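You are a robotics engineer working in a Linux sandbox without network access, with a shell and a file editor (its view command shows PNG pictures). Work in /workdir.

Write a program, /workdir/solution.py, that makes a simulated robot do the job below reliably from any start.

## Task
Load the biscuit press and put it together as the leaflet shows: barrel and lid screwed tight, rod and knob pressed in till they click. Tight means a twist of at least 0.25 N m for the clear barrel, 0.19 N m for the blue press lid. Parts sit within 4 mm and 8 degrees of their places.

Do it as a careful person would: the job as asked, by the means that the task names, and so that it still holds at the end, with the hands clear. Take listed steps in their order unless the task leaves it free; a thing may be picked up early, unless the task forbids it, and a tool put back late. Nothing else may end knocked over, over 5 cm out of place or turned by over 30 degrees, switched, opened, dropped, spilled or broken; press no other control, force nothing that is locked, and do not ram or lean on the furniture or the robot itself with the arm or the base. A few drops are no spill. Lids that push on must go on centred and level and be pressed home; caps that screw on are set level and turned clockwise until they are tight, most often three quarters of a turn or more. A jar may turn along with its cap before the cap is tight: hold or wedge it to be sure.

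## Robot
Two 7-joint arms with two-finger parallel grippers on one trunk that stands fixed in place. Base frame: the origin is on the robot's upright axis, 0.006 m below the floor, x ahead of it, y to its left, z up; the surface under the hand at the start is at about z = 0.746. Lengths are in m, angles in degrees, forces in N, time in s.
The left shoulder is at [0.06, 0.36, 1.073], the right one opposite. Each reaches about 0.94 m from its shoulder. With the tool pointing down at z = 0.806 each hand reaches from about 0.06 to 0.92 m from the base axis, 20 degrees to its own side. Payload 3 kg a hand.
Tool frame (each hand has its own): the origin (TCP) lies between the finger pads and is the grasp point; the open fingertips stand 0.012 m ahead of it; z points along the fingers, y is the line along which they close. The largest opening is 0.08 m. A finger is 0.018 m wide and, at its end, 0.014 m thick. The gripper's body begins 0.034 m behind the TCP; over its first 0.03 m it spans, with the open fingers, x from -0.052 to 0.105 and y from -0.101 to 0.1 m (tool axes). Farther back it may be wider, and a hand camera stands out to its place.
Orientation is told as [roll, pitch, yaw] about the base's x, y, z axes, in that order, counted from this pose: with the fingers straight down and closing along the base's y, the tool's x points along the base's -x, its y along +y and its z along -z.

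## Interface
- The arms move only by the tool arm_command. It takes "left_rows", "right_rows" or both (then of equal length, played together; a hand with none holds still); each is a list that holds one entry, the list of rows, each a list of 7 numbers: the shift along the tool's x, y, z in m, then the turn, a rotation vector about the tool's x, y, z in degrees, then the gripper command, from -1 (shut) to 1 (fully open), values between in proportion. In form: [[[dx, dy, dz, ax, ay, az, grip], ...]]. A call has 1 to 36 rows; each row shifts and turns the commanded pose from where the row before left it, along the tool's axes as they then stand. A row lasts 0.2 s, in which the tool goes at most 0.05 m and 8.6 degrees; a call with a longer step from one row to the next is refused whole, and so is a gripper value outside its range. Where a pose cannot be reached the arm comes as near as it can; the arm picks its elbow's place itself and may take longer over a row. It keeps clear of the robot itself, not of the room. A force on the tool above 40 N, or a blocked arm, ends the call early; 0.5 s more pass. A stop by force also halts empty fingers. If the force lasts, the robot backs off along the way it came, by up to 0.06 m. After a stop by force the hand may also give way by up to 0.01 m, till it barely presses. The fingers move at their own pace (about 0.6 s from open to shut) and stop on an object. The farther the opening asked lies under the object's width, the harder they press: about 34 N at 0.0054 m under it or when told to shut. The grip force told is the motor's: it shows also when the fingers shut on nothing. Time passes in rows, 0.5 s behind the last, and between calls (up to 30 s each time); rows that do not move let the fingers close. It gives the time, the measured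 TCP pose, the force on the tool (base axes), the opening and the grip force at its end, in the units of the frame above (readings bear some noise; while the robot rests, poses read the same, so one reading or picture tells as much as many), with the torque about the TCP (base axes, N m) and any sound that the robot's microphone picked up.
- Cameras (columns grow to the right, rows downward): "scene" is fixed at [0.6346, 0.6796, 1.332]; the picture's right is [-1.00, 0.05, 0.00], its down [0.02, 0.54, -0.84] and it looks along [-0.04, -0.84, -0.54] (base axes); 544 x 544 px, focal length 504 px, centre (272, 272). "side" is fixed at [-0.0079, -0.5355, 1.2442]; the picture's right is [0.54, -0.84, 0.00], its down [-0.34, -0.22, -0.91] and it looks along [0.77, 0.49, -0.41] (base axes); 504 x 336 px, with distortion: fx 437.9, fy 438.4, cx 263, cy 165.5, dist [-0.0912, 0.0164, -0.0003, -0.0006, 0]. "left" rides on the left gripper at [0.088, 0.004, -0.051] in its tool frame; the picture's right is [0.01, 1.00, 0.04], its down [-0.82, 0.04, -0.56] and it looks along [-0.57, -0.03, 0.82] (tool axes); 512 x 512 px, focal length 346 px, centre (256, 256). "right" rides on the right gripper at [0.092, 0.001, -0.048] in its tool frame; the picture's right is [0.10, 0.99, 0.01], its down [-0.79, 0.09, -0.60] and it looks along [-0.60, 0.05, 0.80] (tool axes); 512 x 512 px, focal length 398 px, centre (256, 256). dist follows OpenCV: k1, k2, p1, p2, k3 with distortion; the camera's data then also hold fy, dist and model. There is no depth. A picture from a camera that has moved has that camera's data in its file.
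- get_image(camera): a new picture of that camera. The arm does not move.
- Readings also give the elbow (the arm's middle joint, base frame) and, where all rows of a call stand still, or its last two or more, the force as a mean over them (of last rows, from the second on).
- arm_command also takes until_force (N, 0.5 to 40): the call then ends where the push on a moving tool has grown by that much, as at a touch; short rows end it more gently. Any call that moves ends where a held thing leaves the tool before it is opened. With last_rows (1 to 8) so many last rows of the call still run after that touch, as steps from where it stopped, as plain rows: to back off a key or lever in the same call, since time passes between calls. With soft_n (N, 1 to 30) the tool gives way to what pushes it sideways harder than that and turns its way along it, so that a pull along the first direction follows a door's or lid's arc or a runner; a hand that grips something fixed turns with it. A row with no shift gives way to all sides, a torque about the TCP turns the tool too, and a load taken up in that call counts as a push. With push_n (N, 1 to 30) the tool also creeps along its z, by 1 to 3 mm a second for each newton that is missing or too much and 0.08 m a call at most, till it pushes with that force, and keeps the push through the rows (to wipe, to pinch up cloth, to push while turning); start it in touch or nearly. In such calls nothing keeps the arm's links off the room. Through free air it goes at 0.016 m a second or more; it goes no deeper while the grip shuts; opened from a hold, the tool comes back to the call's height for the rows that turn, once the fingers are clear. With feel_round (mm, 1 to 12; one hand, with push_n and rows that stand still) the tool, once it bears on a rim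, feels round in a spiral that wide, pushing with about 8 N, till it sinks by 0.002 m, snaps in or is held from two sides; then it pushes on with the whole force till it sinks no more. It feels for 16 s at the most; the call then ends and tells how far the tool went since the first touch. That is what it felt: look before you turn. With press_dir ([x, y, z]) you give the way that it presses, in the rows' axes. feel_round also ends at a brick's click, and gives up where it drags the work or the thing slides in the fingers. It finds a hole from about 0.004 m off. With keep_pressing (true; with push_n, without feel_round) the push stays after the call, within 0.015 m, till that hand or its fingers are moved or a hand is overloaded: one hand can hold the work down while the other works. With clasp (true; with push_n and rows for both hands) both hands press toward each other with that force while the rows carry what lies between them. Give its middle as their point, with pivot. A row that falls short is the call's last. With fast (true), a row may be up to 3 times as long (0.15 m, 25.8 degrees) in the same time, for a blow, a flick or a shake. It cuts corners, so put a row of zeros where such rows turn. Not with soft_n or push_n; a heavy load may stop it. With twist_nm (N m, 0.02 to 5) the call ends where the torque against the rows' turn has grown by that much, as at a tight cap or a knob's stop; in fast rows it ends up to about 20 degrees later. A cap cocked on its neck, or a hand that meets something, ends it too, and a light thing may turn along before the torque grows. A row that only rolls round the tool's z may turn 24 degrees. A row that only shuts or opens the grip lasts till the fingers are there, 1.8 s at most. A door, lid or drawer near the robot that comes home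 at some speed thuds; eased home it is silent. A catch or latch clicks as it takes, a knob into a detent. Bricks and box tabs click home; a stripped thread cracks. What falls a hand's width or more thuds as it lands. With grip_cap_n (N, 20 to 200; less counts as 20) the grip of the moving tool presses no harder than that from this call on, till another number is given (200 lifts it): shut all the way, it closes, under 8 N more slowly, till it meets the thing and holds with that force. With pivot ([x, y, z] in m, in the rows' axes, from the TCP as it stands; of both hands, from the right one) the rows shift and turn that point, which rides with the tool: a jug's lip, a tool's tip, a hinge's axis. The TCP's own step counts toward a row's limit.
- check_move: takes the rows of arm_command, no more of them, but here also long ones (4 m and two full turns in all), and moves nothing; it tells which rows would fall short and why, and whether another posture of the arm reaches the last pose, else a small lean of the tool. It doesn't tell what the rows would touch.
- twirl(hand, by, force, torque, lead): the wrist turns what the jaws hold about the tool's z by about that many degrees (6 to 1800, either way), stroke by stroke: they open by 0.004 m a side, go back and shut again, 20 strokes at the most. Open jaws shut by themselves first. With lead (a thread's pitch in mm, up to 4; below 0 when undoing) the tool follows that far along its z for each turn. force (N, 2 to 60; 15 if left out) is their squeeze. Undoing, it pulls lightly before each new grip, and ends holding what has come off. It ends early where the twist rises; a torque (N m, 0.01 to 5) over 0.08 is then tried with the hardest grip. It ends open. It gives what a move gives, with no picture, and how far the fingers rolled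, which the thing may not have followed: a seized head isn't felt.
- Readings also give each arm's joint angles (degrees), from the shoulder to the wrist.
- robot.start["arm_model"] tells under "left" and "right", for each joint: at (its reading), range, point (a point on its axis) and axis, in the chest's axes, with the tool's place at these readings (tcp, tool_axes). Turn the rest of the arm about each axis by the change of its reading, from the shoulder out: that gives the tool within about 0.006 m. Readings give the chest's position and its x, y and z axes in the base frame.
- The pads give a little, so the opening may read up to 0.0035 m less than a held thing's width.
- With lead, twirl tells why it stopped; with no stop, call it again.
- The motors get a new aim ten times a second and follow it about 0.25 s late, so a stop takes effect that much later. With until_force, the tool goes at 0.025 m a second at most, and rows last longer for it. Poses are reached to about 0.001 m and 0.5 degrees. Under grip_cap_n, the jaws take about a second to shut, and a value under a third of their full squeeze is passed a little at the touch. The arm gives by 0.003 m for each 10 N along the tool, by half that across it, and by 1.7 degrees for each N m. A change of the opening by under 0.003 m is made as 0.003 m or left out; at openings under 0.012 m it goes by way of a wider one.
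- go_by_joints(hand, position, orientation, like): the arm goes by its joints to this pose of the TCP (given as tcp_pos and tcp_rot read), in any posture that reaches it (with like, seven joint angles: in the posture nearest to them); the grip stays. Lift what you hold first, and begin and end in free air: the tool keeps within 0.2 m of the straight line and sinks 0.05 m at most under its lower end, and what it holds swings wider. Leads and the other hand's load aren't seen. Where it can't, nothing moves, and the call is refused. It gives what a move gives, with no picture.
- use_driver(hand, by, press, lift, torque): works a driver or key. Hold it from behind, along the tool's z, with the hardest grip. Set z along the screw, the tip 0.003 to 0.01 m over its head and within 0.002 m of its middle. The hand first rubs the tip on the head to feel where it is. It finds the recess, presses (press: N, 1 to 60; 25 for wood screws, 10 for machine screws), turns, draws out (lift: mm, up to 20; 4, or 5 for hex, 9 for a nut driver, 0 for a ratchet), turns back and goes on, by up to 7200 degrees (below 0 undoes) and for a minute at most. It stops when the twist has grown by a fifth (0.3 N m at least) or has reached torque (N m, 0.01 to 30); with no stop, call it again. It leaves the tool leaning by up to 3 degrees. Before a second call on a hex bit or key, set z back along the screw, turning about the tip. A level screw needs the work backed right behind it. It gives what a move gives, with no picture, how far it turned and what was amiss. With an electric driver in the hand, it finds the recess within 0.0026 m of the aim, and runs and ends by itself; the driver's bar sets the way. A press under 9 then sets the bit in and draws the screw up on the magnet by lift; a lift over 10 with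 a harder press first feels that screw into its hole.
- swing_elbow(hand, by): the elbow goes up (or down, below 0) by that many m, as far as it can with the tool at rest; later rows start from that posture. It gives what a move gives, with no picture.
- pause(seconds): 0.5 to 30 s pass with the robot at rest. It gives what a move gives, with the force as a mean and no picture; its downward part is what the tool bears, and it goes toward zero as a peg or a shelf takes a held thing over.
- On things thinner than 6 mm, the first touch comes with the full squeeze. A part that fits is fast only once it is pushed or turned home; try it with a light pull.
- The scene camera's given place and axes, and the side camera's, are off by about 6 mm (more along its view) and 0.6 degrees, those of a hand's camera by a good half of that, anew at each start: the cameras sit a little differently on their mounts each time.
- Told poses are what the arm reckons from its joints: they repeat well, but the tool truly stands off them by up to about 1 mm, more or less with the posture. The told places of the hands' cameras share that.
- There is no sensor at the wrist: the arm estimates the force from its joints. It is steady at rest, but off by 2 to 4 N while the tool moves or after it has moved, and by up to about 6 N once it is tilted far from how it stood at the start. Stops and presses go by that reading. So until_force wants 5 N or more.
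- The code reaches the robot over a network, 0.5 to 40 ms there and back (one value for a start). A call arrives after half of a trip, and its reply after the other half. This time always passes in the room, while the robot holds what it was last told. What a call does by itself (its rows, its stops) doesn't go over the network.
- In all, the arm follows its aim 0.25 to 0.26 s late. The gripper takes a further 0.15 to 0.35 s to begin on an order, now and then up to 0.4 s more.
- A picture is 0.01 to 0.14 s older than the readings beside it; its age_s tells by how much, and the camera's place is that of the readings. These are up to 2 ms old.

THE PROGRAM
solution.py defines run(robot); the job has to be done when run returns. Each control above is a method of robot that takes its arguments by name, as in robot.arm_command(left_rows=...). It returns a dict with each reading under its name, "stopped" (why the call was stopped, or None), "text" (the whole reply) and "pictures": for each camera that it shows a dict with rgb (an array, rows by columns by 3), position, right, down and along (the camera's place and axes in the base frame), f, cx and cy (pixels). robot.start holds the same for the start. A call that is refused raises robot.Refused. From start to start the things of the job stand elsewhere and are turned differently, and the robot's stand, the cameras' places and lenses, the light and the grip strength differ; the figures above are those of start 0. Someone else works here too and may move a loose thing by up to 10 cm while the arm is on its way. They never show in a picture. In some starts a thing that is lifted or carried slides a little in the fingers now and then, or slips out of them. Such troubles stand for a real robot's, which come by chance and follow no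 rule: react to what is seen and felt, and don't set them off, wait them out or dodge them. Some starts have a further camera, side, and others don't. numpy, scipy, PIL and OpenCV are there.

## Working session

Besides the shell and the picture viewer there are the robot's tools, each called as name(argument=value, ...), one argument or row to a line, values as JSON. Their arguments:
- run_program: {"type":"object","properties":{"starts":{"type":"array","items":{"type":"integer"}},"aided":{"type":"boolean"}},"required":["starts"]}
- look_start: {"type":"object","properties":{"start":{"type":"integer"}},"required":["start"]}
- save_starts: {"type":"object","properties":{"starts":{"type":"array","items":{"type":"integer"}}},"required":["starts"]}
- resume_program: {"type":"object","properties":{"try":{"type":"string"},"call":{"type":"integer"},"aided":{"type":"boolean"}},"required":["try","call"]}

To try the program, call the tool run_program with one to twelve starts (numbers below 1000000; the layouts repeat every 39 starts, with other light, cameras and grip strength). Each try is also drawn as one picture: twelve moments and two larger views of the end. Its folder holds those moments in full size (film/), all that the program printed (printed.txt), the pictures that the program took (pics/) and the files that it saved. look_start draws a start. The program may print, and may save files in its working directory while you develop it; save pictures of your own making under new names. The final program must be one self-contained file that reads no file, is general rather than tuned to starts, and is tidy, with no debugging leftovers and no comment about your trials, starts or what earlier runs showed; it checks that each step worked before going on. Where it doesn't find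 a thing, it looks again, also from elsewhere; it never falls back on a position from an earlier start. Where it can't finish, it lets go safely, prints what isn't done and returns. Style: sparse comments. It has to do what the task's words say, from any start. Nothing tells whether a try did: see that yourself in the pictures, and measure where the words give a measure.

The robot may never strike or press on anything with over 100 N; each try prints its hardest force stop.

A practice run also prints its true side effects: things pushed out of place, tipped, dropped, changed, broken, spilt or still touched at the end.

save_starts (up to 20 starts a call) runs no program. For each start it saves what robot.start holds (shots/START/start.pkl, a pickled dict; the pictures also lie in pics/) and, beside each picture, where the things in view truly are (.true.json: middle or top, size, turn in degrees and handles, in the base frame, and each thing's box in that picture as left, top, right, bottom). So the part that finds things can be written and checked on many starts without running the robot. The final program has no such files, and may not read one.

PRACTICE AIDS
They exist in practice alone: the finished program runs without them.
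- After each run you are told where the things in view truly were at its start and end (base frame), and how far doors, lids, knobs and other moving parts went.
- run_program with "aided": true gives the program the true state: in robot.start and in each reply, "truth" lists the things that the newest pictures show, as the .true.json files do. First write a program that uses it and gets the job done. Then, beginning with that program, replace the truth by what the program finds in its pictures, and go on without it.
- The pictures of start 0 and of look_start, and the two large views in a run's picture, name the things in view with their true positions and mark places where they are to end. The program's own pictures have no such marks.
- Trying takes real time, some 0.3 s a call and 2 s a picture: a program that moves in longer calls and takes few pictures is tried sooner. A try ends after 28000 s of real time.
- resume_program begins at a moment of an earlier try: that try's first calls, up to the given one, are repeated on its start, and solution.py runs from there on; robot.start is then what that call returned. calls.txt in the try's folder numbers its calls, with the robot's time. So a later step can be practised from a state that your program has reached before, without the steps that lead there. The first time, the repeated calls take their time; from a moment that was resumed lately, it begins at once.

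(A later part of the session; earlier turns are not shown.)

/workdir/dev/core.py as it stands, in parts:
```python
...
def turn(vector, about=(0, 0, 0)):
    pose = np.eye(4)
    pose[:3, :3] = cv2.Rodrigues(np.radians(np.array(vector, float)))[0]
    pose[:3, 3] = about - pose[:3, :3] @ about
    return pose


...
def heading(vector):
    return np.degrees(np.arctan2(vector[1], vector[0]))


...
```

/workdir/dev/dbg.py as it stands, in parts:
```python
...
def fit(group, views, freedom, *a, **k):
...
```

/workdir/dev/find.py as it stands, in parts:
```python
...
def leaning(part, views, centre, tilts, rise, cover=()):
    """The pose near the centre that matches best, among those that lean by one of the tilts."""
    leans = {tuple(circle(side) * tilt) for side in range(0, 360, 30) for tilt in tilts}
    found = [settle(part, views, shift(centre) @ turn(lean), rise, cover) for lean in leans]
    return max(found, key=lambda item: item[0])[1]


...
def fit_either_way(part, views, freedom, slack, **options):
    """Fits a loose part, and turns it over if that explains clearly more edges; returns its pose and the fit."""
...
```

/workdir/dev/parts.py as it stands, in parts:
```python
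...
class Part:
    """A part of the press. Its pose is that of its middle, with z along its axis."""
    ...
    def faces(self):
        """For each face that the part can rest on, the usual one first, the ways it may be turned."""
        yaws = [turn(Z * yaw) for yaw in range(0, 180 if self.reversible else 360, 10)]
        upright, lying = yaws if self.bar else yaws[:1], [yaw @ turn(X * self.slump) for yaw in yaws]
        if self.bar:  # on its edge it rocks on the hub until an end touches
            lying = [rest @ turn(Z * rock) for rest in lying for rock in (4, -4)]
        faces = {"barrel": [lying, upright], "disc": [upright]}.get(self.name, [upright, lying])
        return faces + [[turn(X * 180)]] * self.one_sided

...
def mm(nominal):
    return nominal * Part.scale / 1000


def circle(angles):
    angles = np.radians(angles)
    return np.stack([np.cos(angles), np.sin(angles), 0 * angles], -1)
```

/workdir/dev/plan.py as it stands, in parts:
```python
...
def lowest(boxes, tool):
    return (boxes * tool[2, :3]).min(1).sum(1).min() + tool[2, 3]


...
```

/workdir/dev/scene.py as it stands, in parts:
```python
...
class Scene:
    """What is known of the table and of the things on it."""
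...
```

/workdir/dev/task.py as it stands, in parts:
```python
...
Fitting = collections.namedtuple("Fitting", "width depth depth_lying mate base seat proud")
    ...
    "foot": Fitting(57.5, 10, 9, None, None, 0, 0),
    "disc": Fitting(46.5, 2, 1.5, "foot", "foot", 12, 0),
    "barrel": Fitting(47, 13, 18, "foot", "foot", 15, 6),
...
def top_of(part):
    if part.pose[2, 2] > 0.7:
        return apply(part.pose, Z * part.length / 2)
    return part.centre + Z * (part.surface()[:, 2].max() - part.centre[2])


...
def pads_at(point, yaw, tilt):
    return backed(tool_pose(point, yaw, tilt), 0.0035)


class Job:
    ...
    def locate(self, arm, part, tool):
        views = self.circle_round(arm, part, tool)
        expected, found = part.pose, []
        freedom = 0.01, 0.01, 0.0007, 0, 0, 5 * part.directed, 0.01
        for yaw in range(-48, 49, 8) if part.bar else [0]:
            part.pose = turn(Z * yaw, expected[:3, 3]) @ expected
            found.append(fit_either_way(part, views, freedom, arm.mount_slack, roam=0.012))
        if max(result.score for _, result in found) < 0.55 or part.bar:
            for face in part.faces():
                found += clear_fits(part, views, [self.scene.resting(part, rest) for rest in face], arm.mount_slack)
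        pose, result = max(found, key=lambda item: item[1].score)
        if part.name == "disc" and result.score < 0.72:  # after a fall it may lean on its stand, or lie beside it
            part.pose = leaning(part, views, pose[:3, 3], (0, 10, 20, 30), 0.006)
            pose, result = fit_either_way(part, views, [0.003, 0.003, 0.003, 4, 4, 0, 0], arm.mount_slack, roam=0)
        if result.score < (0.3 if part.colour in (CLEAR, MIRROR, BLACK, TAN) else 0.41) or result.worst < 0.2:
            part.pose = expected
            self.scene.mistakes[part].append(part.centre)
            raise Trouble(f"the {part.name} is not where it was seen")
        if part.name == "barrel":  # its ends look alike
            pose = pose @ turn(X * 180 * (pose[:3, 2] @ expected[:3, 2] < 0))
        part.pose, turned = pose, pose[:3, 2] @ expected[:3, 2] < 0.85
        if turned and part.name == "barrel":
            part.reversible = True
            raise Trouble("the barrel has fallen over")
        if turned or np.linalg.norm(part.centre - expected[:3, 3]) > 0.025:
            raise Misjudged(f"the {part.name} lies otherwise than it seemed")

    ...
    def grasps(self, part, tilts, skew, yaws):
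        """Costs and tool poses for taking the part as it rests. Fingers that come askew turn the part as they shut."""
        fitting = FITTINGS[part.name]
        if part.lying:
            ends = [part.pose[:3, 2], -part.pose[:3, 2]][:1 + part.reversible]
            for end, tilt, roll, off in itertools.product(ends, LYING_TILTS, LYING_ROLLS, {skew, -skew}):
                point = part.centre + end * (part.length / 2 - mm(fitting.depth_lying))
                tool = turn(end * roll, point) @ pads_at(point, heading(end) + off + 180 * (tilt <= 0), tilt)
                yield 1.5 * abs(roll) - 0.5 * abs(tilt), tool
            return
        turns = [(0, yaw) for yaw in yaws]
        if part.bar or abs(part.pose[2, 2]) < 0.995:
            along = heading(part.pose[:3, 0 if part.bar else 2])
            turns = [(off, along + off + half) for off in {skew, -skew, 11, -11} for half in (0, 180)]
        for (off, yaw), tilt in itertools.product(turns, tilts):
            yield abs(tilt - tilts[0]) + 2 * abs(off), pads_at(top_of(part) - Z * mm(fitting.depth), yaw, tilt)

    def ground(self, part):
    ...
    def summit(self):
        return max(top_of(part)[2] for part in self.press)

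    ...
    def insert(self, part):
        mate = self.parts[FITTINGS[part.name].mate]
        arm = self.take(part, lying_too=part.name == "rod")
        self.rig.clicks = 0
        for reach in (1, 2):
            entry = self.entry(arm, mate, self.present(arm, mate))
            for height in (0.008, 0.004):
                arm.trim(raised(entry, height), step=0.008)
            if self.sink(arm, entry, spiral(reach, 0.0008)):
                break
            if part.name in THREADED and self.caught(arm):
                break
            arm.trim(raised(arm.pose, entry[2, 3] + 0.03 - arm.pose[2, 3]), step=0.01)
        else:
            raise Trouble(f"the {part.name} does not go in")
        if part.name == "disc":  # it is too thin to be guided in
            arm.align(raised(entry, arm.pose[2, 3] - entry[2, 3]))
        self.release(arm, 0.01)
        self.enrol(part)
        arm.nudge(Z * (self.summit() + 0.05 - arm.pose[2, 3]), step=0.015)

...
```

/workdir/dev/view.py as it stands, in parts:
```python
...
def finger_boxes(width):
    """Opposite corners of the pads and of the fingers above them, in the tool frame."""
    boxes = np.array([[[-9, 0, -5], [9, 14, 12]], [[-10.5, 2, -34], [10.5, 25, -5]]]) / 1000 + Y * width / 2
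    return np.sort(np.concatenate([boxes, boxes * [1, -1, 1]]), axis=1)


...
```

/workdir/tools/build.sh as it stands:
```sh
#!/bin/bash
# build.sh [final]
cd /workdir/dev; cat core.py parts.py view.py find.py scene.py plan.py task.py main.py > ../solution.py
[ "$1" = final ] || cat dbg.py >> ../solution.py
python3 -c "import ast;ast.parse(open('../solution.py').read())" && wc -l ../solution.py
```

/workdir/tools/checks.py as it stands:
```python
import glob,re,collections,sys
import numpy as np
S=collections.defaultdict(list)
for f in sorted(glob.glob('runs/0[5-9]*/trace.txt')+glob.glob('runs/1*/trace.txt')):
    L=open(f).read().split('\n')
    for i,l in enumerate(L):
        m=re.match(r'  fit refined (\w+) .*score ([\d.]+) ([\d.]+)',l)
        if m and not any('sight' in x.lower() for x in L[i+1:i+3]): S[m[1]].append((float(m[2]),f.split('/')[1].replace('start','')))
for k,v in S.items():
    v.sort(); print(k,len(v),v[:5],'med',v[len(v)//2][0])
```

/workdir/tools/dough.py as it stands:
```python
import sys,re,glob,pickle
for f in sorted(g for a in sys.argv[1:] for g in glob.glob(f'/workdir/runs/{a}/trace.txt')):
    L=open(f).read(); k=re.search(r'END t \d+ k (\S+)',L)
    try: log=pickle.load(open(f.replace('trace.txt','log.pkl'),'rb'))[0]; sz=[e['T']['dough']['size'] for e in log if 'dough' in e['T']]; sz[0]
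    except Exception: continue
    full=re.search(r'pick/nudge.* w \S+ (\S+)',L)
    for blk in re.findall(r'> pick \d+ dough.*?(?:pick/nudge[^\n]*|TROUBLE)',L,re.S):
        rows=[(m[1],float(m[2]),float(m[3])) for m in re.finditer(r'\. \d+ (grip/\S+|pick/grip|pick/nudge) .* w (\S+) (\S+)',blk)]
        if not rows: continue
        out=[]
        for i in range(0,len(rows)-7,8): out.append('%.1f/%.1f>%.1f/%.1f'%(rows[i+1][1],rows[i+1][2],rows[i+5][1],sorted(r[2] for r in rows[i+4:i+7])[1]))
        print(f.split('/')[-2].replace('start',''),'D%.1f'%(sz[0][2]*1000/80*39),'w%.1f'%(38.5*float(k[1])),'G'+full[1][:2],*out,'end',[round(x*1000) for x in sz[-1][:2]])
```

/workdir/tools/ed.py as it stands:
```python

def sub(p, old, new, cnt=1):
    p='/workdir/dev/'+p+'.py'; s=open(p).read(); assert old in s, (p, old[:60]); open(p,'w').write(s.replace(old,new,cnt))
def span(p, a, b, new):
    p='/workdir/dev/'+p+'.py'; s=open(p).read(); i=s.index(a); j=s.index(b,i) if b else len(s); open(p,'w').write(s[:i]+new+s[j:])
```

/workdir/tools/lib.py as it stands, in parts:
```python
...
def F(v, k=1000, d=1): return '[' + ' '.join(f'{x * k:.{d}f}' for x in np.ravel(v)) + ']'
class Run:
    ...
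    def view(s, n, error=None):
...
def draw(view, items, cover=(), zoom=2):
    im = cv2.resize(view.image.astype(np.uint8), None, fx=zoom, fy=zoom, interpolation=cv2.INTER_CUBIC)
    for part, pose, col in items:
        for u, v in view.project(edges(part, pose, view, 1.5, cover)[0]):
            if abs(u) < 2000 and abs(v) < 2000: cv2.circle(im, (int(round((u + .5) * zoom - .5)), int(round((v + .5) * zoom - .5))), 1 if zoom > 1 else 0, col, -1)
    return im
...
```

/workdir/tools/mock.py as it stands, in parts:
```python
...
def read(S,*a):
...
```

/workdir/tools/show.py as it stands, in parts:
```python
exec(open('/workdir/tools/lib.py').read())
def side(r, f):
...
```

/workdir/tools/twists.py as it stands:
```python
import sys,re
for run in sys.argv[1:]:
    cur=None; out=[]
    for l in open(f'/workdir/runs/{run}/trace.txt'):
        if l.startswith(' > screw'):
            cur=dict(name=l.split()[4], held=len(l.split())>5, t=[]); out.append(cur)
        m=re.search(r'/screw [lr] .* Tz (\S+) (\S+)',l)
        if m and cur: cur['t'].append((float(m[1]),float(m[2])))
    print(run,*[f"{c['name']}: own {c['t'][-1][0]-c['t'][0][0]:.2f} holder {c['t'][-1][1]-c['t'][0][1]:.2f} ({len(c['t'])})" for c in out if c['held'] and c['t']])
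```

```bash
cd /workdir; grep -h TRYON runs/094*/trace.txt | tr '\n' ' '; echo; grep -n "STEP\|FAILED\|TROUBLE\|spot disc\|fit locate disc\|SIGHT" runs/094_start216/trace.txt | cut -c1-170 | head -50; grep -n "FAILED" -B12 runs/094_start216/trace.txt | head -14 | cut -c1-170
```

```text
  TRYON 10.4 calls 45   TRYON 11.2 calls 30   TRYON 10.3 calls 40   TRYON 5.1 calls 30   TRYON 4.6 calls 37   TRYON 10.9 calls 30   TRYON 5.0 calls 30   TRYON 4.4 calls 32   TRYON 4.2 calls 30 
1:STEP 0 look over the table
42:   spot disc [585 -35 764] z1.0 31 score 0.68 rival 0.38 err [2 -4 -1] tilt 0
50:STEP 109 stand the foot
91:STEP 169 lay in the star disc
96:  fit locate disc [173, 176] moved [-1.8 3.8 0.3] rot 0.0 err [1.2 0.6 1.2] tilt 0 grow 1.2% score 0.84 0.84
106:FAILED 185 lay in the star disc Slipped('the disc slipped out of the fingers') ['fit_disc', 'put_in', 'insert', 'present', 'go', 'travel', 'follow', 'check_load']
152:   spot disc [475 -8 736] z1.0 0 score 0.34 rival 0.27 err [-2 3 -12] tilt 33
154:STEP 300 lay in the star disc
158:  fit locate disc [303, 306] moved [7.4 1.0 0.7] rot 0.0 err [11.1 0.7 -11.1] tilt 33 grow -0.5% score 0.18 0.13
160:  fit locate disc [303, 306] moved [-1.0 -0.1 1.0] rot -1.6 err [6.6 1.1 -10.1] tilt 33  score 0.30 0.15
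161: < pick 306 TROUBLE the disc is not where it was seen
162:FAILED 306 lay in the star disc Trouble('the disc is not where it was seen') ['fit_disc', 'put_in', 'insert', 'take', 'pick', 'locate']
205:   spot disc [475 -8 736] z1.0 0 score 0.21 rival 0.17 err [-2 3 -12] tilt 33
207:STEP 418 lay in the star disc
211:  fit locate disc [421, 424] moved [6.8 1.4 0.6] rot 0.0 err [11.2 0.7 -11.1] tilt 33 grow -0.6% score 0.16 0.13
213:  fit locate disc [421, 424] moved [-0.5 -0.3 0.4] rot 0.4 err [7.2 0.9 -10.8] tilt 33  score 0.30 0.14
214: < pick 424 TROUBLE the disc is not where it was seen
215:FAILED 424 lay in the star disc Trouble('the disc is not where it was seen') ['fit_disc', 'put_in', 'insert', 'take', 'pick', 'locate']
256:   spot disc [585 -23 736] z1.0 0 score 0.14 rival 0.14 err [108 -13 -12] tilt 33
258:STEP 534 lay in the star disc
260: < pick 534 TROUBLE there is no room to take the disc
262: < pick 534 TROUBLE there is no room to take the disc
264: < pick 534 TROUBLE there is no room to take the disc
265:FAILED 534 lay in the star disc Trouble('the disc cannot be taken') ['fit_disc', 'put_in', 'insert', 'take', 'rearrange']
305:   spot disc [753 -8 736] z1.0 0 score 0.15 rival 0.12 err [276 3 -12] tilt 33
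307:STEP 643 lay in the star disc
309: < pick 643 TROUBLE there is no room to take the disc
311: < pick 643 TROUBLE there is no room to take the disc
313: < pick 643 TROUBLE there is no room to take the disc
339:  fit locate disc [669, 672] moved [-3.5 -4.4 -0.2] rot 0.0 err [274.1 -1.1 -11.9] tilt 33 grow 0.0% score 0.01 0.00
343:  fit locate disc [669, 672] moved [0.4 0.8 -0.5] rot -0.9 err [271.0 -2.3 -7.9] tilt 33  score 0.05 0.02
344: < pick 672 TROUBLE the disc is not where it was seen
345:FAILED 672 lay in the star disc Trouble('the disc is not where it was seen') ['fit_disc', 'put_in', 'insert', 'take', 'pick', 'locate']
387:   spot disc [510 -272 736] z1.0 0 score 0.33 rival 0.30 err [33 -262 -12] tilt 33
389:STEP 783 lay in the star disc
393:  fit locate disc [786, 789] moved [-2.9 -13.1 -0.1] rot 0.0 err [33.7 -272.5 -11.9] tilt 33 grow 0.5% score 0.21 0.19
397:  fit locate disc [786, 789] moved [0.1 -0.5 0.5] rot 0.4 err [31.3 -273.5 -11.4] tilt 33  score 0.25 0.24
398: < pick 789 TROUBLE the disc is not where it was seen
399:FAILED 789 lay in the star disc Trouble('the disc is not where it was seen') ['fit_disc', 'put_in', 'insert', 'take', 'pick', 'locate']
440:   spot disc [518 -280 736] z1.0 0 score 0.18 rival 0.12 err [41 -270 -12] tilt 33
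442:STEP 899 lay in the star disc
446:  fit locate disc [902, 905] moved [-11.2 -5.6 0.2] rot 0.0 err [31.7 -275.0 -11.6] tilt 33 grow 0.0% score 0.20 0.21
450:  fit locate disc [902, 905] moved [-0.0 0.0 0.1] rot -0.1 err [33.2 -274.0 -12.2] tilt 33  score 0.25 0.24
451: < pick 905 TROUBLE the disc is not where it was seen
452:FAILED 905 lay in the star disc Trouble('the disc is not where it was seen') ['fit_disc', 'put_in', 'insert', 'take', 'pick', 'locate']
494:   spot disc [503 -260 736] z1.0 0 score 0.15 rival 0.13 err [26 -250 -12] tilt 33
496:STEP 1016 lay in the star disc
498: < pick 1016 TROUBLE there is no room to take the disc
500: < pick 1016 TROUBLE there is no room to take the disc
504:  fit locate disc [1019, 1022] moved [-2.8 6.7 0.5] rot 0.0 err [22.5 -242.7 -11.3] tilt 33 grow -0.3% score 0.22 0.18
94-  . 171 go/travel r 18 228 [587.4 -33.6 818.2] [-0 -0 120] F [1 -0 -1] Tz -0.17 -0.14 w 80.0 0.1  [5 38 28 110 -27 38 -71]
95-  . 174 locate/circle_round r 6 231 [586.6 -34.0 819.1] [0 -0 30] F [0 0 -1] Tz -0.18 -0.13 w 80.0 0.1  
96-  fit locate disc [173, 176] moved [-1.8 3.8 0.3] rot 0.0 err [1.2 0.6 1.2] tilt 0 grow 1.2% score 0.84 0.84
97-  . 177 go/travel r 1 233 [584.0 -30.9 791.0] [-0 0 30] F [1 -0 0] Tz -0.18 -0.17 w 61.1 0.1  [22 37 10 111 -11 33 10]
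98-  . 178 reach/trim r 4 234 [584.6 -29.6 772.8] [-0 0 30] F [2 0 0] Tz 0.12 -0.16 w 61.1 0.1  
99-  . 179 grip/jaws r 1 236 [584.6 -29.7 772.8] [-0 0 30] F [2 0 0] Tz 0.12 -0.17 w 49.0 0.1  
100-  . 180 grip/jaws r 1 237 [584.5 -29.8 772.9] [-0 0 30] F [1 2 -0] Tz 0.04 -0.15 w 43.9 39.7  
101-  . 181 pick/nudge r 3 238 [584.4 -29.8 803.2] [-0 0 30] F [1 -1 -1] Tz -0.31 -0.16 w 43.9 40.4  
102-  . 182 go/travel r 19 241 [456.1 -5.5 844.2] [0 -0 68] F [2 1 1] Tz -0.08 -0.15 w 33.9 0.1 !! {'stopped': 'stopped in row 14 (right hand): the held thing left the to
103-  . 183 gripping/squeeze r 2 242 [456.1 -5.6 844.1] [0 -0 68] F [2 0 0] Tz 0.0 -0.15 w 0.0 27.5  
104-  . 184 gripping/squeeze r 2 243 [456.1 -5.6 844.1] [0 -0 68] F [2 -0 0] Tz -0.01 -0.14 w 0.0 27.4  
105-  . 185 gripping/squeeze r 2 244 [456.1 -5.6 844.1] [0 -0 68] F [2 -0 0] Tz 0.01 -0.14 w 0.0 27.6  
106:FAILED 185 lay in the star disc Slipped('the disc slipped out of the fingers') ['fit_disc', 'put_in', 'insert', 'present', 'go', 'travel', 'follow', 'check_load']
--
```

View /workdir/runs/094_start216/film.png

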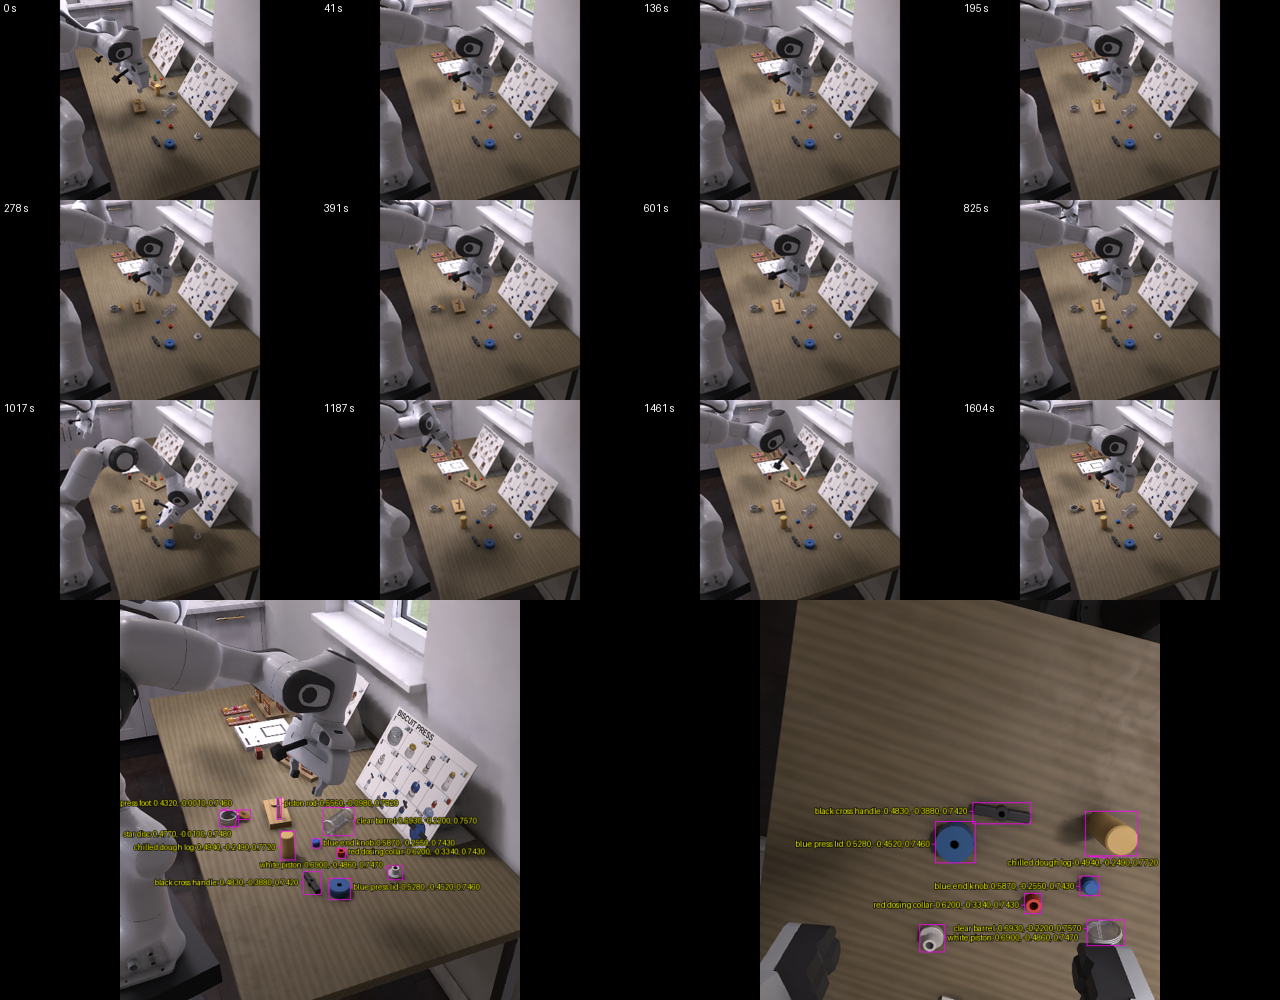

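```bash
cd /workdir; cat > /tmp/e.py <<'E'
exec(open('/workdir/tools/ed.py').read())
sub('parts','''        faces = {"barrel": [lying, upright], "disc": [upright]}.get(self.name, [upright, lying])
''','''        if self.name == "disc":  # it stays on its rim only where it leans on something
            lying = [turn(circle(side) * tilt) for side in range(0, 360, 30) for tilt in (20, 33, 46, 60)]
        faces = [lying, upright] if self.name == "barrel" else [upright, lying]
''')
sub('task','''        if part.name == "disc" and result.score < 0.72:  # after a fall it may lean on its stand, or lie beside it
            part.pose = leaning(part, views, pose[:3, 3], (0, 10, 20, 30), 0.006)
            pose, result = fit_either_way(part, views, [0.003, 0.003, 0.003, 4, 4, 0, 0], arm.mount_slack, roam=0)
''','''        if part.name == "disc" and (result.score < 0.72 or pose[2, 2] < 0.99):  # after a fall it may lean
            for part.pose in (pose, leaning(part, views, pose[:3, 3], (0, 10, 20, 30), 0.006)):
                found.append(fit_either_way(part, views, [0.003, 0.003, 0.003, 4, 4, 0, 0], arm.mount_slack, roam=0))
            pose, result = max(found[-2:], key=lambda item: item[1].score)
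''')
sub('task','''            yield abs(tilt - tilts[0]) + 2 * abs(off), pads_at(top_of(part) - Z * mm(fitting.depth), yaw, tilt)
''','''            lean = np.degrees(np.arcsin(part.pose[:3, 2] @ circle(yaw)))
            yield abs(tilt - lean - tilts[0]) + 2 * abs(off), pads_at(top_of(part) - Z * mm(fitting.depth), yaw, tilt)
''')
E
python3 /tmp/e.py; cat > /tmp/a.py <<'E'
exec(open('/workdir/tools/lib.py').read())
r=Run('094_start216'); vs=[r.view(303),r.view(306)]; e=vs[0].e; Part.scale=e['k']
class A: mount_slack=(0.0005,0.05)
j=Job.__new__(Job); j.scene=s=Scene(); s.table=e['table']; d=s.parts['disc']; d.pose=e['poses']['disc']; d.stand=0
j.circle_round=lambda *a: vs
t=time.time()
try: j.locate(A,d,None)
except Trouble as x: print(repr(x))
print(time.time()-t, F(d.centre-vs[1].e['T']['disc']['centre']), np.degrees(np.arccos(d.pose[2,2])), heading(d.pose[:3,2]), fit([d],vs,[0]*7,roam=0)[3:])
Image.fromarray(np.hstack([draw(v,[(d,d.pose,(255,0,0))],zoom=1) for v in vs])).save('/tmp/a.png')
E
python3 -W ignore /tmp/a.py
```

```text
Misjudged('the disc lies otherwise than it seemed')
1.141045093536377 [0.0 0.4 1.4] 32.94658376585543 -16.97447535407787 (np.float32(0.7890731), np.float32(0.80446583))
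```

View /tmp/a.png

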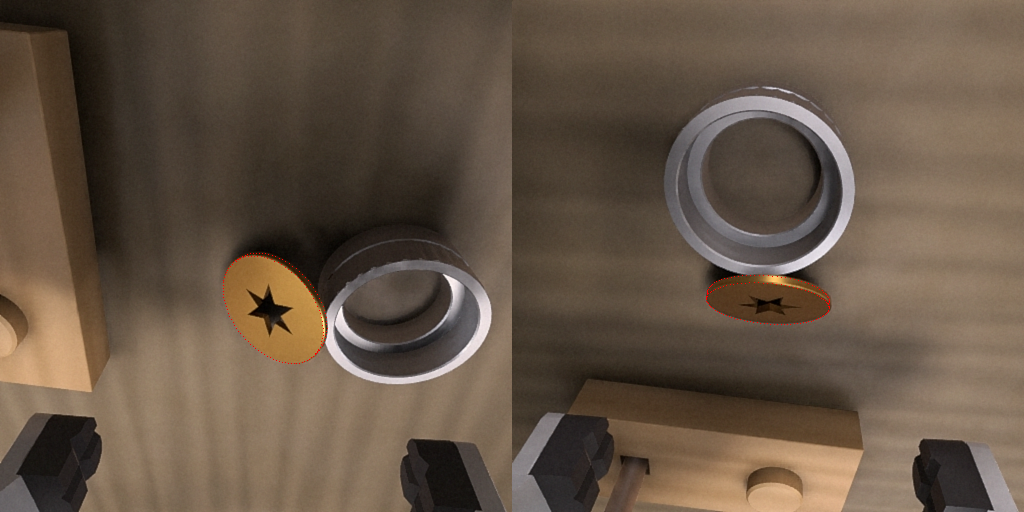

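```bash
cd /workdir; bash tools/build.sh; echo "094_start216 185 recover only 1" > resume.txt; awk 'length>120' dev/{core,parts,view,find,scene,plan,task,main}.py | wc -l; grep -n "^18[3-7]\| 18[3-7] " runs/094_start216/calls.txt | head -5 | cut -c1-120
```

```text
2295 ../solution.py
0
183:183 242.3 s arm_command
184:184 243.2 s arm_command
185:185 244.2 s arm_command
186:186 245.1 s arm_command
187:187 246.0 s arm_command
```

resume_program(
  try="094_start216",
  call=185,
  aided=true,
)

```text
start 216: the program ran to its end; ended at 432 s after 168 calls; force stops 1, the hardest at 40 N; side effects: none; picture: runs/095_start216/film.png
truly, at the start (base frame, m): press foot middle [0.816, -0.078, 0.746], turned 21.0 degrees; star disc middle [0.583, -0.031, 0.765], turned -74.0 degrees; chilled dough log middle [0.749, -0.008, 0.772], turned -40.0 degrees; white piston middle [0.69, -0.486, 0.747], turned -96.0 degrees; red dosing collar middle [0.62, -0.334, 0.743], turned 111.0 degrees; black cross handle middle [0.483, -0.388, 0.742], turned -98.0 degrees; clear barrel middle [0.693, -0.22, 0.757], turned 16.0 degrees; piston rod middle [0.556, -0.098, 0.782], turned -169.0 degrees; blue press lid middle [0.528, -0.452, 0.746], turned -6.0 degrees; blue end knob middle [0.587, -0.255, 0.743], turned -39.0 degrees; parts holder middle [0.569, -0.062, 0.749], turned -110.0 degrees; biscuit fence middle [0.778, 0.086, 0.757], turned -83.0 degrees; biscuit fence middle [0.767, 0.179, 0.757], turned -83.0 degrees; red lollipop middle [0.836, 0.074, 0.771], turned -83.0 degrees; biscuit chimney middle [0.704, 0.298, 0.752], turned -106.0 degrees; biscuit rack middle [0.801, 0.136, 0.742], turned -83.0 degrees
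truly, at the end (base frame, m): press foot middle [0.432, -0.001, 0.746], turned 21.0 degrees; star disc middle [0.432, -0.001, 0.747], turned 100.0 degrees; chilled dough log middle [0.749, -0.008, 0.772], turned -40.0 degrees; white piston middle [0.69, -0.486, 0.747], turned -96.0 degrees; red dosing collar middle [0.62, -0.334, 0.743], turned 111.0 degrees; black cross handle middle [0.483, -0.388, 0.742], turned -98.0 degrees; clear barrel middle [0.693, -0.22, 0.757], turned 16.0 degrees; piston rod middle [0.556, -0.098, 0.782], turned -169.0 degrees; blue press lid middle [0.528, -0.452, 0.746], turned -6.0 degrees; blue end knob middle [0.587, -0.255, 0.743], turned -39.0 degrees
The press is loaded and put together.
```

```bash
cd /workdir; sed -n '/spot disc/,$p' runs/095_start216/trace.txt | grep -v "clear_fits" | cut -c1-190 | head -70
```

```text
   spot disc [478 -10 748] z0.8 0 score 0.51 rival 0.28 err [1 0 0] tilt 33
   press err [-0.5 0.1 0.9] score 0.68
STEP 300 lay in the star disc
 > pick 300 disc  
  . 301 go/travel r 12 359 [493.3 -19.6 852.8] [10 0 60] F [0 2 -0] Tz 0.08 -0.09 w 80.0 0.2  [24 22 12 124 7 39 -30]
  . 304 locate/circle_round r 6 362 [493.3 -18.7 852.6] [0 10 -30] F [1 -1 0] Tz 0.0 -0.08 w 80.0 0.1  
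  fit locate disc [303, 306] moved [0.5 0.5 0.0] rot 0.0 err [0.7 0.9 0.3] tilt 33 grow -0.1% score 0.67 0.66
  fit locate disc [303, 306] moved [-0.2 -0.4 1.0] rot -4.5 err [0.5 0.5 1.3] tilt 33  score 0.82 0.85
  fit locate disc [303, 306] moved [0.3 0.2 0.9] rot -1.1 err [0.5 0.6 1.2] tilt 33  score 0.82 0.85
  . 307 go/travel r 2 365 [478.5 -9.8 776.0] [-0 10 -17] F [1 -0 1] Tz -0.04 -0.06 w 61.1 0.0  [39 32 0 122 15 33 43]
  . 308 reach/trim r 5 367 [478.9 -9.7 752.4] [-0 10 -17] F [1 1 1] Tz 0.21 -0.07 w 61.1 0.1  
  . 309 grip/jaws r 1 368 [479.3 -9.8 751.4] [0 10 -17] F [1 0 -0] Tz 0.28 -0.07 w 49.0 0.0  
  . 310 grip/jaws r 1 369 [479.3 -9.8 751.7] [0 10 -17] F [0 0 0] Tz 0.21 -0.07 w 44.7 39.7  
  . 311 pick/nudge r 3 370 [478.6 -10.3 781.8] [0 10 -17] F [-0 -0 -0] Tz -0.39 -0.08 w 44.7 40.0  
  . 312 go/travel r 25 376 [431.7 0.1 793.1] [0 -23 120] F [0 -0 0] Tz -0.08 -0.12 w 44.2 37.7  [3 31 36 134 18 19 -102]
  . 313 go/travel l 20 381 [549.4 82.5 867.6] [-0 -22 -145] F [0 -2 1] Tz -0.02 -0.03 oz 793.3 w 80.0 0.1  [15 25 10 115 19 53 -133]
  . 316 go/travel l 11 385 [465.2 108.9 853.3] [0 -23 -108] F [-0 -0 2] Tz -0.04 -0.21 oz 793.4 w 80.0 0.0  [16 12 13 142 43 29 -118]
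  . 319 go/travel l 2 387 [438.9 113.6 853.8] [-0 -22 -94] F [0 -2 1] Tz -0.03 -0.15 oz 793.2 w 80.0 0.1  [17 8 16 148 54 22 -112]
  fit fit_press foot [315, 318, 321] moved [-0.6 0.8 0.0] rot 0.0 err [-1.1 0.8 0.9] tilt 0  score 0.63 0.63
   side 315 [0.0 0.4 -1.3] 0.57
   side 318 [-0.0 -0.0 -0.2] 0.58
   side 321 [0.0 0.0 -0.2] 0.62
  . 322 gripping/squeeze r 2 389 [431.9 -0.2 793.3] [0 -23 120] F [0 0 -1] Tz -0.11 -0.04 w 44.2 38.0  
  . 323 gripping/squeeze r 2 390 [431.9 -0.2 793.3] [0 -23 120] F [0 0 -1] Tz -0.12 -0.04 w 44.2 37.6  
  . 324 gripping/squeeze r 2 391 [431.9 -0.2 793.3] [0 -23 120] F [0 0 -1] Tz -0.13 -0.03 w 44.2 37.8  
  fit refined foot [315, 318, 321] moved [-0.1 -0.1 -0.1] rot 0.0 err [-1.1 0.7 0.8] tilt 0  score 0.63 0.63
  fit sight disc [315, 318, 321] moved [-0.6 -0.3 -0.4] rot -0.8 err [-2.2 1.2 -0.4] tilt 0  score 0.49 1.00
  SIGHT disc shift [1.0 0.5 0.0] turn [-0.0 -0.8 0.0] relerr [-0.2 -1.2 0.5] blind [-1.2 -1.8 0.5] tilt 0
  . 327 park/travel l 15 397 [419.8 428.8 1090.6] [0 24 0] F [-1 -2 -0] Tz -0.14 0.02 oz 793.2 w 80.0 0.1  [-12 -17 3 131 -3 90 -8]
  . 328 insert/trim r 3 398 [431.3 -0.4 773.2] [-0 -22 120] F [0 -0 -0] Tz 0.01 -0.13 w 44.2 37.8 !! {'stopped': 'stopped in row 3 (right hand): the force on the tool passed its limit at 40'
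  . 329 insert/trim r 1 399 [431.5 -0.3 773.0] [-0 -22 120] F [-5 -1 16] Tz -0.05 -0.12 w 44.2 37.7  
 > sink 329 right  
  . 330 sink/trim r 1 400 [431.8 -0.2 773.0] [-0 -22 120] F [-4 -0 13] Tz 0.08 -0.12 w 44.2 38.0  
  . 331 lower/trim r 1 400 [432.3 -1.1 773.1] [-0 -23 120] F [-2 3 8] Tz 0.0 -0.14 w 44.2 37.2  
  . 332 align/trim r 1 401 [432.3 -1.0 773.1] [-0 -22 120] F [-0 1 8] Tz 0.0 -0.13 w 44.2 37.3  
  . 333 align/trim r 1 402 [432.4 -1.1 773.1] [0 -22 120] F [2 -1 8] Tz -0.13 -0.12 w 44.2 37.8  
  . 334 align/trim r 1 403 [432.3 -1.1 773.1] [0 -22 120] F [2 -1 8] Tz -0.14 -0.11 w 44.2 37.1  
  . 335 align/trim r 1 403 [431.8 -0.7 773.1] [0 -22 120] F [3 -1 8] Tz -0.02 -0.13 w 44.2 37.7  
  . 336 release/jaws r 1 405 [431.6 -0.8 773.1] [0 -22 120] F [2 1 -0] Tz 0.01 -0.12 w 58.2 0.2  
  . 337 release/nudge r 1 406 [428.5 0.5 779.6] [0 -22 120] F [0 1 0] Tz -0.22 -0.16 w 58.2 0.0  
  . 338 insert/nudge r 2 407 [429.2 0.2 808.7] [0 -22 120] F [2 0 -0] Tz -0.06 -0.14 w 58.2 0.1  
  . 339 park/travel r 18 411 [428.6 -431.5 1093.8] [0 19 -0] F [0 0 -0] Tz -0.23 -0.1 w 58.2 0.0  [-31 -21 19 133 2 84 -14]
  . 340 JOINTS r 412 [-31 -21 19 133 2 84 -14] [-5 -19 -4 133 -4 85 -8] 
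  . 341 go/travel r 18 417 [433.5 0.1 819.1] [-0 0 120] F [-0 1 0] Tz -0.01 -0.15 w 80.0 0.1  [23 23 19 133 -17 26 -64]
  . 344 fit_disc/circle_round r 6 419 [433.9 -0.4 819.4] [0 0 30] F [0 0 1] Tz -0.08 -0.15 w 80.0 0.2  
  . 347 go/travel r 1 422 [431.0 -0.3 788.9] [-0 -0 30] F [-1 0 -1] Tz 0.04 -0.1 w 0.0 29.2  [41 26 3 133 -4 21 17]
  . 348 lower/trim r 18 425 [430.8 0.6 761.4] [0 0 30] F [1 0 0] Tz -0.09 -0.12 w 0.0 29.3 !! {'stopped': 'stopped in row 17 (right hand)'} 
  . 349 lower/nudge r 3 426 [431.3 -0.5 761.2] [0 0 30] F [-1 -0 8] Tz -0.09 -0.13 w 0.0 28.7  
  . 350 lower/nudge r 1 427 [431.3 -0.6 761.3] [0 0 30] F [1 1 1] Tz -0.08 -0.12 w 0.0 29.7  
  . 351 feel_level/trim r 1 428 [429.9 0.1 788.9] [0 0 30] F [1 -1 0] Tz -0.2 -0.1 w 0.0 29.3  
  . 352 park/travel r 18 432 [430.8 -431.4 1094.1] [0 19 0] F [0 2 1] Tz -0.03 -0.19 w 0.0 29.1  [19 -21 -25 132 -10 86 -2]
END t 432 k 0.9599 table 0.7349 cpu 39
SEAT foot [0 0 -1] disc [0 0 -1]
```

```bash
cd /workdir; rm -f resume.txt; cat > /tmp/e.py <<'E'
exec(open('/workdir/tools/ed.py').read())
sub('task','''            for height in (0.008, 0.004):
''','''            overhang = max(0.004, self.summit() - lowest(finger_boxes(0), entry))
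            for height in (overhang + 0.004, overhang):
''')
sub('task','Fitting(46.5, 2, 1.5,','Fitting(46.5, -1, 1.5,')
E
python3 /tmp/e.py; python3 -W ignore tools/twists.py runs/094* 2>&1 | cut -c1-200 | tail -12; python3 -W ignore tools/dough.py '094*' 2>&1 | cut -c1-250 | tail -12; grep -h "fit refined" runs/094*/trace.txt | awk '{print $3, $(NF-1)}' | sort -k2 -n | head -5; sed -n 1,100p dev/plan.py
```

```text
Traceback (most recent call last):
  File "/workdir/tools/twists.py", line 4, in <module>
    for l in open(f'/workdir/runs/{run}/trace.txt'):
             ~~~~^^^^^^^^^^^^^^^^^^^^^^^^^^^^^^^^^^
FileNotFoundError: [Errno 2] No such file or directory: '/workdir/runs/runs/094_start209/trace.txt'
094_209 D39.0 w38.4 G44 33.7/3.8>33.7/3.4 end [39, 39]
094_210 D41.4 w40.6 G29 30.2/12.4>35.8/1.0 45.8/0.1>32.4/3.6 end [41, 41]
094_211 D39.5 w39.0 G25 35.1/3.5>34.9/2.4 end [39, 39]
094_212 D41.0 w40.6 G40 35.2/3.3>35.2/3.3 end [41, 41]
094_213 D41.0 w40.3 G29 36.1/2.3>35.7/2.2 end [41, 41]
094_214 D40.0 w39.7 G25 34.2/4.4>33.9/4.3 end [40, 40]
094_215 D40.5 w39.9 G31 28.9/11.2>34.6/0.9 44.1/0.0>30.4/4.2 end [40, 40]
094_216 D37.5 w37.0 G40 32.5/3.0>32.5/3.1 end [37, 37]
094_217 D38.0 w37.5 G41 31.9/4.8>31.9/4.4 end [38, 38]
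094_218 D36.6 w36.1 G26 30.3/5.5>29.9/5.5 end [37, 37]
rod 0.27
rod 0.30
rod 0.31
rod 0.32
rod 0.32
# Opposite corners of boxes round the hand (tool frame) and round its camera (from the lens).
BODY = np.array([[[-21, -104, -100], [21, 104, -34]], [[-53, -16, -80], [0, 16, -43]], [[0, -12, -102], [90, 12, -62]],
                 [[-25, -100, -145], [25, 100, -100]], [[-50, -50, -290], [50, 50, -97]]]) / 1000
CAMERA = np.array([[[-15, -17, -35], [5, 17, 6]], [[5, -17, -35], [22, 17, -4]]]) / 1000
AMPLE = 0.025
# Places of the camera over the table (x, and y on the arm's own side) and how far it leans ahead.
STATIONS = (0.45, 0.36, 52), (0.6, 0.38, 22), (0.6, 0.13, 22), (0.45, 0.1, 52), (0.38, 0.13, 12), (0.38, 0.38, 12)
PARKING = 0.36, 0.43, 12


def body_boxes(arm):
    return np.concatenate([BODY, CAMERA + arm.eye])


def hand_points(arm):
    grids = [np.meshgrid(*[np.linspace(a, b, int((b - a) / 0.02) + 2) for a, b in zip(low, high)])
             for low, high in np.concatenate([finger_boxes(arm.width), body_boxes(arm)])]
    return apply(arm.pose, np.concatenate([np.stack(grid, -1).reshape(-1, 3) for grid in grids]))


def lowest(boxes, tool):
    return (boxes * tool[2, :3]).min(1).sum(1).min() + tool[2, 3]


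class Planner:
    """Picks poses and paths that the arms reach and that keep them off the things on the table."""

    def __init__(self, scene):
        self.scene = scene

    def room(self, arm, tools, width, skip=(), alone=False, stretch=0.0006):
        """The clearance and the posture at each tool pose; the clearance is negative where the hand cannot be."""
        tools = np.reshape(tools, (-1, 4, 4))
        joints, miss = arm.chain.solve(tools)
        points = self.scene.obstacles([*skip, *arm.load])
        if not alone:
            points = np.concatenate([points, hand_points(arm.other)])
        boxes = np.concatenate([finger_boxes(width), body_boxes(arm)])
        spare = np.where(np.arange(len(boxes)) < 4, 0.0015, 0.005)
        middles, halves = boxes.mean(1), np.diff(boxes, axis=1)[:, 0] / 2
        _, links, axes = arm.chain.forward(joints)
        wrist, elbow = links[:, 5], links[:, 3]
        bulge = wrist - 0.075 * arm.sign * axes[:, 5]  # the wrist's housing stands out to one side
        forearm = np.concatenate([np.linspace(wrist, elbow, 8), np.linspace(bulge, elbow, 8), [(wrist + bulge) / 2]])
        result = cKDTree(points).query(forearm, distance_upper_bound=0.1)[0].min(0) - 0.07
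        result = np.where(miss < stretch, np.minimum(result, AMPLE), -1)
        for part, grip in arm.load.items():
            bottom = (part.surface(grip) @ tools[:, 2, :3].T).min(0) + tools[:, 2, 3]
            result = np.minimum(result, bottom - self.scene.level + 0.004)
        for i in np.flatnonzero(result > 0):
            local = (points - tools[i, :3, 3]) @ tools[i, :3, :3]
            local = local[(np.abs(local - [0.03, 0, -0.1]) < [0.115, 0.13, 0.22]).all(1)]
            gaps = np.linalg.norm((np.abs(local[:, None] - middles) - halves).clip(0), axis=2) - spare
            result[i] = min(gaps.min(initial=result[i]), lowest(body_boxes(arm), tools[i]) - self.scene.level - 0.004,
                            *[part.gaps(local, grip).min(initial=1) for part, grip in arm.load.items()])
        return result, joints

    def rank(self, options, width, skip=(), alone=False):
        """The feasible options (cost, arm, poses), best first, weighing their cost against clearance and strain."""
        ranked = []
        for arm in {option[1] for option in options}:
            own = [option for option in options if option[1] is arm]
            rooms, joints = self.room(arm, [poses for _, _, poses in own], width, skip, alone)
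            strains = (np.abs(joints[:, 4:] - [0, 95, -45]) - [45, 75, 125]).clip(0) @ [0.3, 1.5, 0.5]
            rooms, strains = rooms.reshape(len(own), -1).min(1), strains.reshape(len(own), -1).max(1)
            for (cost, _, poses), room, strain in zip(own, rooms, strains):
                if room > 0:
                    turning = np.linalg.norm(between(arm.pose, poses[0])[1])
                    crossing = max(0, -arm.sign * poses[0][1, 3])
                    ranked.append((cost + strain + 0.3 / (room + 0.003) + 0.03 * turning + 100 * crossing, arm, poses))
        if not ranked:
            raise Cramped("there is no room for the hand")
        return [option[1:] for option in sorted(ranked, key=lambda option: option[0])]

    def go(self, options, width, skip=(), alone=False):
        """Travels to the first pose of the best option that there is a way to; empty fingers take that width."""
        for arm, poses in self.rank(options, width, skip, alone)[:12]:
            with contextlib.suppress(Cramped):
                self.travel(arm, poses[0], None if arm.load else width)
                return arm, poses
        raise Cramped("there is no free way for the hand")

    def route(self, arm, goal, height, straight, inward):
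        """A path by way of that height, maybe drawn in. The hand turns as its joints would, so it never winds up."""
        start = arm.pose
        ends = [raised(pose, max(0, height - pose[2, 3])) for pose in (start, goal)]
        outward = [(pose[:3, 3] - arm.chain.points[1]) * [1, 1, 0] for pose in ends]
        drawn = [shift(-unit(way) * np.clip(np.linalg.norm(way) - 0.55, 0, inward)) @ pose
                 for way, pose in zip(outward, ends)]
        joints, miss = arm.chain.solve(drawn + ends)
        reached = np.where((miss < 0.002)[:, None, None], drawn + ends, arm.chain.forward(joints)[0])
        count = 7 if np.linalg.norm(between(start, goal)[1]) > 15 else 2
        stops = arm.chain.forward(np.linspace(*joints[:2], count))[0]
        stops[[0, -1]] = reached[:2]
        if straight:
            stops[:, :3, 3] = np.linspace(stops[0, :3, 3], stops[-1, :3, 3], count)
        first = [reached[2], reached[2]] if height > start[2, 3] else []
        last = [reached[3], reached[3]] if height > goal[2, 3] else []
        stops = stops if inward else stops[1:-1]
        return subdivide(start, [*first, *stops, *last, goal], 0.02 if arm.load else 0.04, 8.4)
```

```bash
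cd /workdir; python3 tools/checks.py | cut -c1-170; grep -n "fit refined rod" runs/094*/trace.txt | awk '$(NF-1)<0.335' | cut -c1-150; python3 -W ignore tools/twists.py $(cd runs; ls -d 094*) 2>&1 | cut -c1-200 | tail -12
```

```text
disc 64 [(0.23, '077_5017'), (0.43, '062_179'), (0.47, '057_159'), (0.48, '075_207'), (0.51, '050_156')] med 0.71
rod 64 [(0.02, '063_184'), (0.05, '063_184'), (0.08, '063_188'), (0.3, '075_206'), (0.35, '070_184')] med 0.42
barrel 64 [(0.33, '075_206'), (0.41, '070_192'), (0.42, '062_172'), (0.43, '059_167'), (0.43, '063_184')] med 0.53
dough 62 [(0.0, '063_183'), (0.0, '063_189'), (0.26, '063_188'), (0.35, '075_206'), (0.36, '053_154')] med 0.58
piston 60 [(0.21, '063_188'), (0.45, '075_206'), (0.46, '075_199'), (0.48, '062_172'), (0.5, '063_187')] med 0.58
lid 63 [(0.16, '053_154'), (0.55, '094_213'), (0.56, '063_187'), (0.56, '075_206'), (0.56, '094_218')] med 0.63
collar 55 [(0.57, '094_213'), (0.58, '063_185'), (0.58, '070_197'), (0.59, '094_218'), (0.6, '075_201')] med 0.63
handle 54 [(0.48, '075_206'), (0.51, '094_218'), (0.52, '062_172'), (0.52, '075_199'), (0.52, '094_209')] med 0.58
knob 108 [(0.46, '070_194'), (0.46, '094_213'), (0.46, '094_213'), (0.47, '070_194'), (0.47, '094_217')] med 0.55
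runs/094_start211/trace.txt:971:  fit refined rod [1039, 1042, 1045] moved [-0.1 -0.0 -0.1] rot 0.0 err [-0.7 -0.2 1.2] tilt 0  score 0.33 0.26
runs/094_start213/trace.txt:802:  fit refined rod [882, 885, 888] moved [-0.5 0.2 -0.5] rot -0.7 err [0.5 0.1 -0.7] tilt 0  score 0.27 0.24
runs/094_start214/trace.txt:863:  fit refined rod [1004, 1007, 1010] moved [-0.4 0.0 0.0] rot 0.2 err [-0.2 0.4 0.7] tilt 0  score 0.32 0.29
runs/094_start214/trace.txt:973:  fit refined rod [1182, 1185, 1188] moved [-0.0 0.7 -0.4] rot 0.3 err [-0.1 0.1 -0.5] tilt 0  score 0.31 0.23
runs/094_start217/trace.txt:772:  fit refined rod [840, 843, 846] moved [-0.4 0.1 -0.0] rot 0.1 err [1.0 0.3 -1.4] tilt 0  score 0.32 0.28
runs/094_start217/trace.txt:817:  fit refined rod [886, 889, 892] moved [0.0 -0.3 -0.2] rot 0.6 err [-0.7 -0.3 -1.6] tilt 0  score 0.32 0.26
runs/094_start218/trace.txt:816:  fit refined rod [890, 893, 896] moved [-0.4 -0.0 -0.2] rot 0.3 err [-0.1 0.2 -0.3] tilt 0  score 0.30 0.18
094_start209 barrel: own 0.83 holder -0.78 (6) lid: own 0.54 holder -0.78 (29)
094_start210 barrel: own 0.72 holder -0.85 (8) lid: own 0.96 holder -0.64 (46)
094_start211 barrel: own 0.89 holder -0.76 (9) lid: own 0.83 holder -0.63 (45)
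094_start212 barrel: own 0.73 holder -0.64 (5) lid: own 0.70 holder -0.68 (29)
094_start213 barrel: own 0.82 holder -0.74 (6) lid: own 0.40 holder -0.37 (29)
094_start214 barrel: own 0.73 holder -0.65 (11) lid: own 0.15 holder -0.65 (37)
094_start215 barrel: own 0.63 holder -0.84 (5) lid: own 0.62 holder -0.43 (47)
094_start216
094_start217 barrel: own 0.63 holder -0.75 (5) lid: own 0.60 holder -0.59 (30)
094_start218 barrel: own 0.59 holder -0.75 (5) lid: own 0.09 holder -0.29 (42)
```

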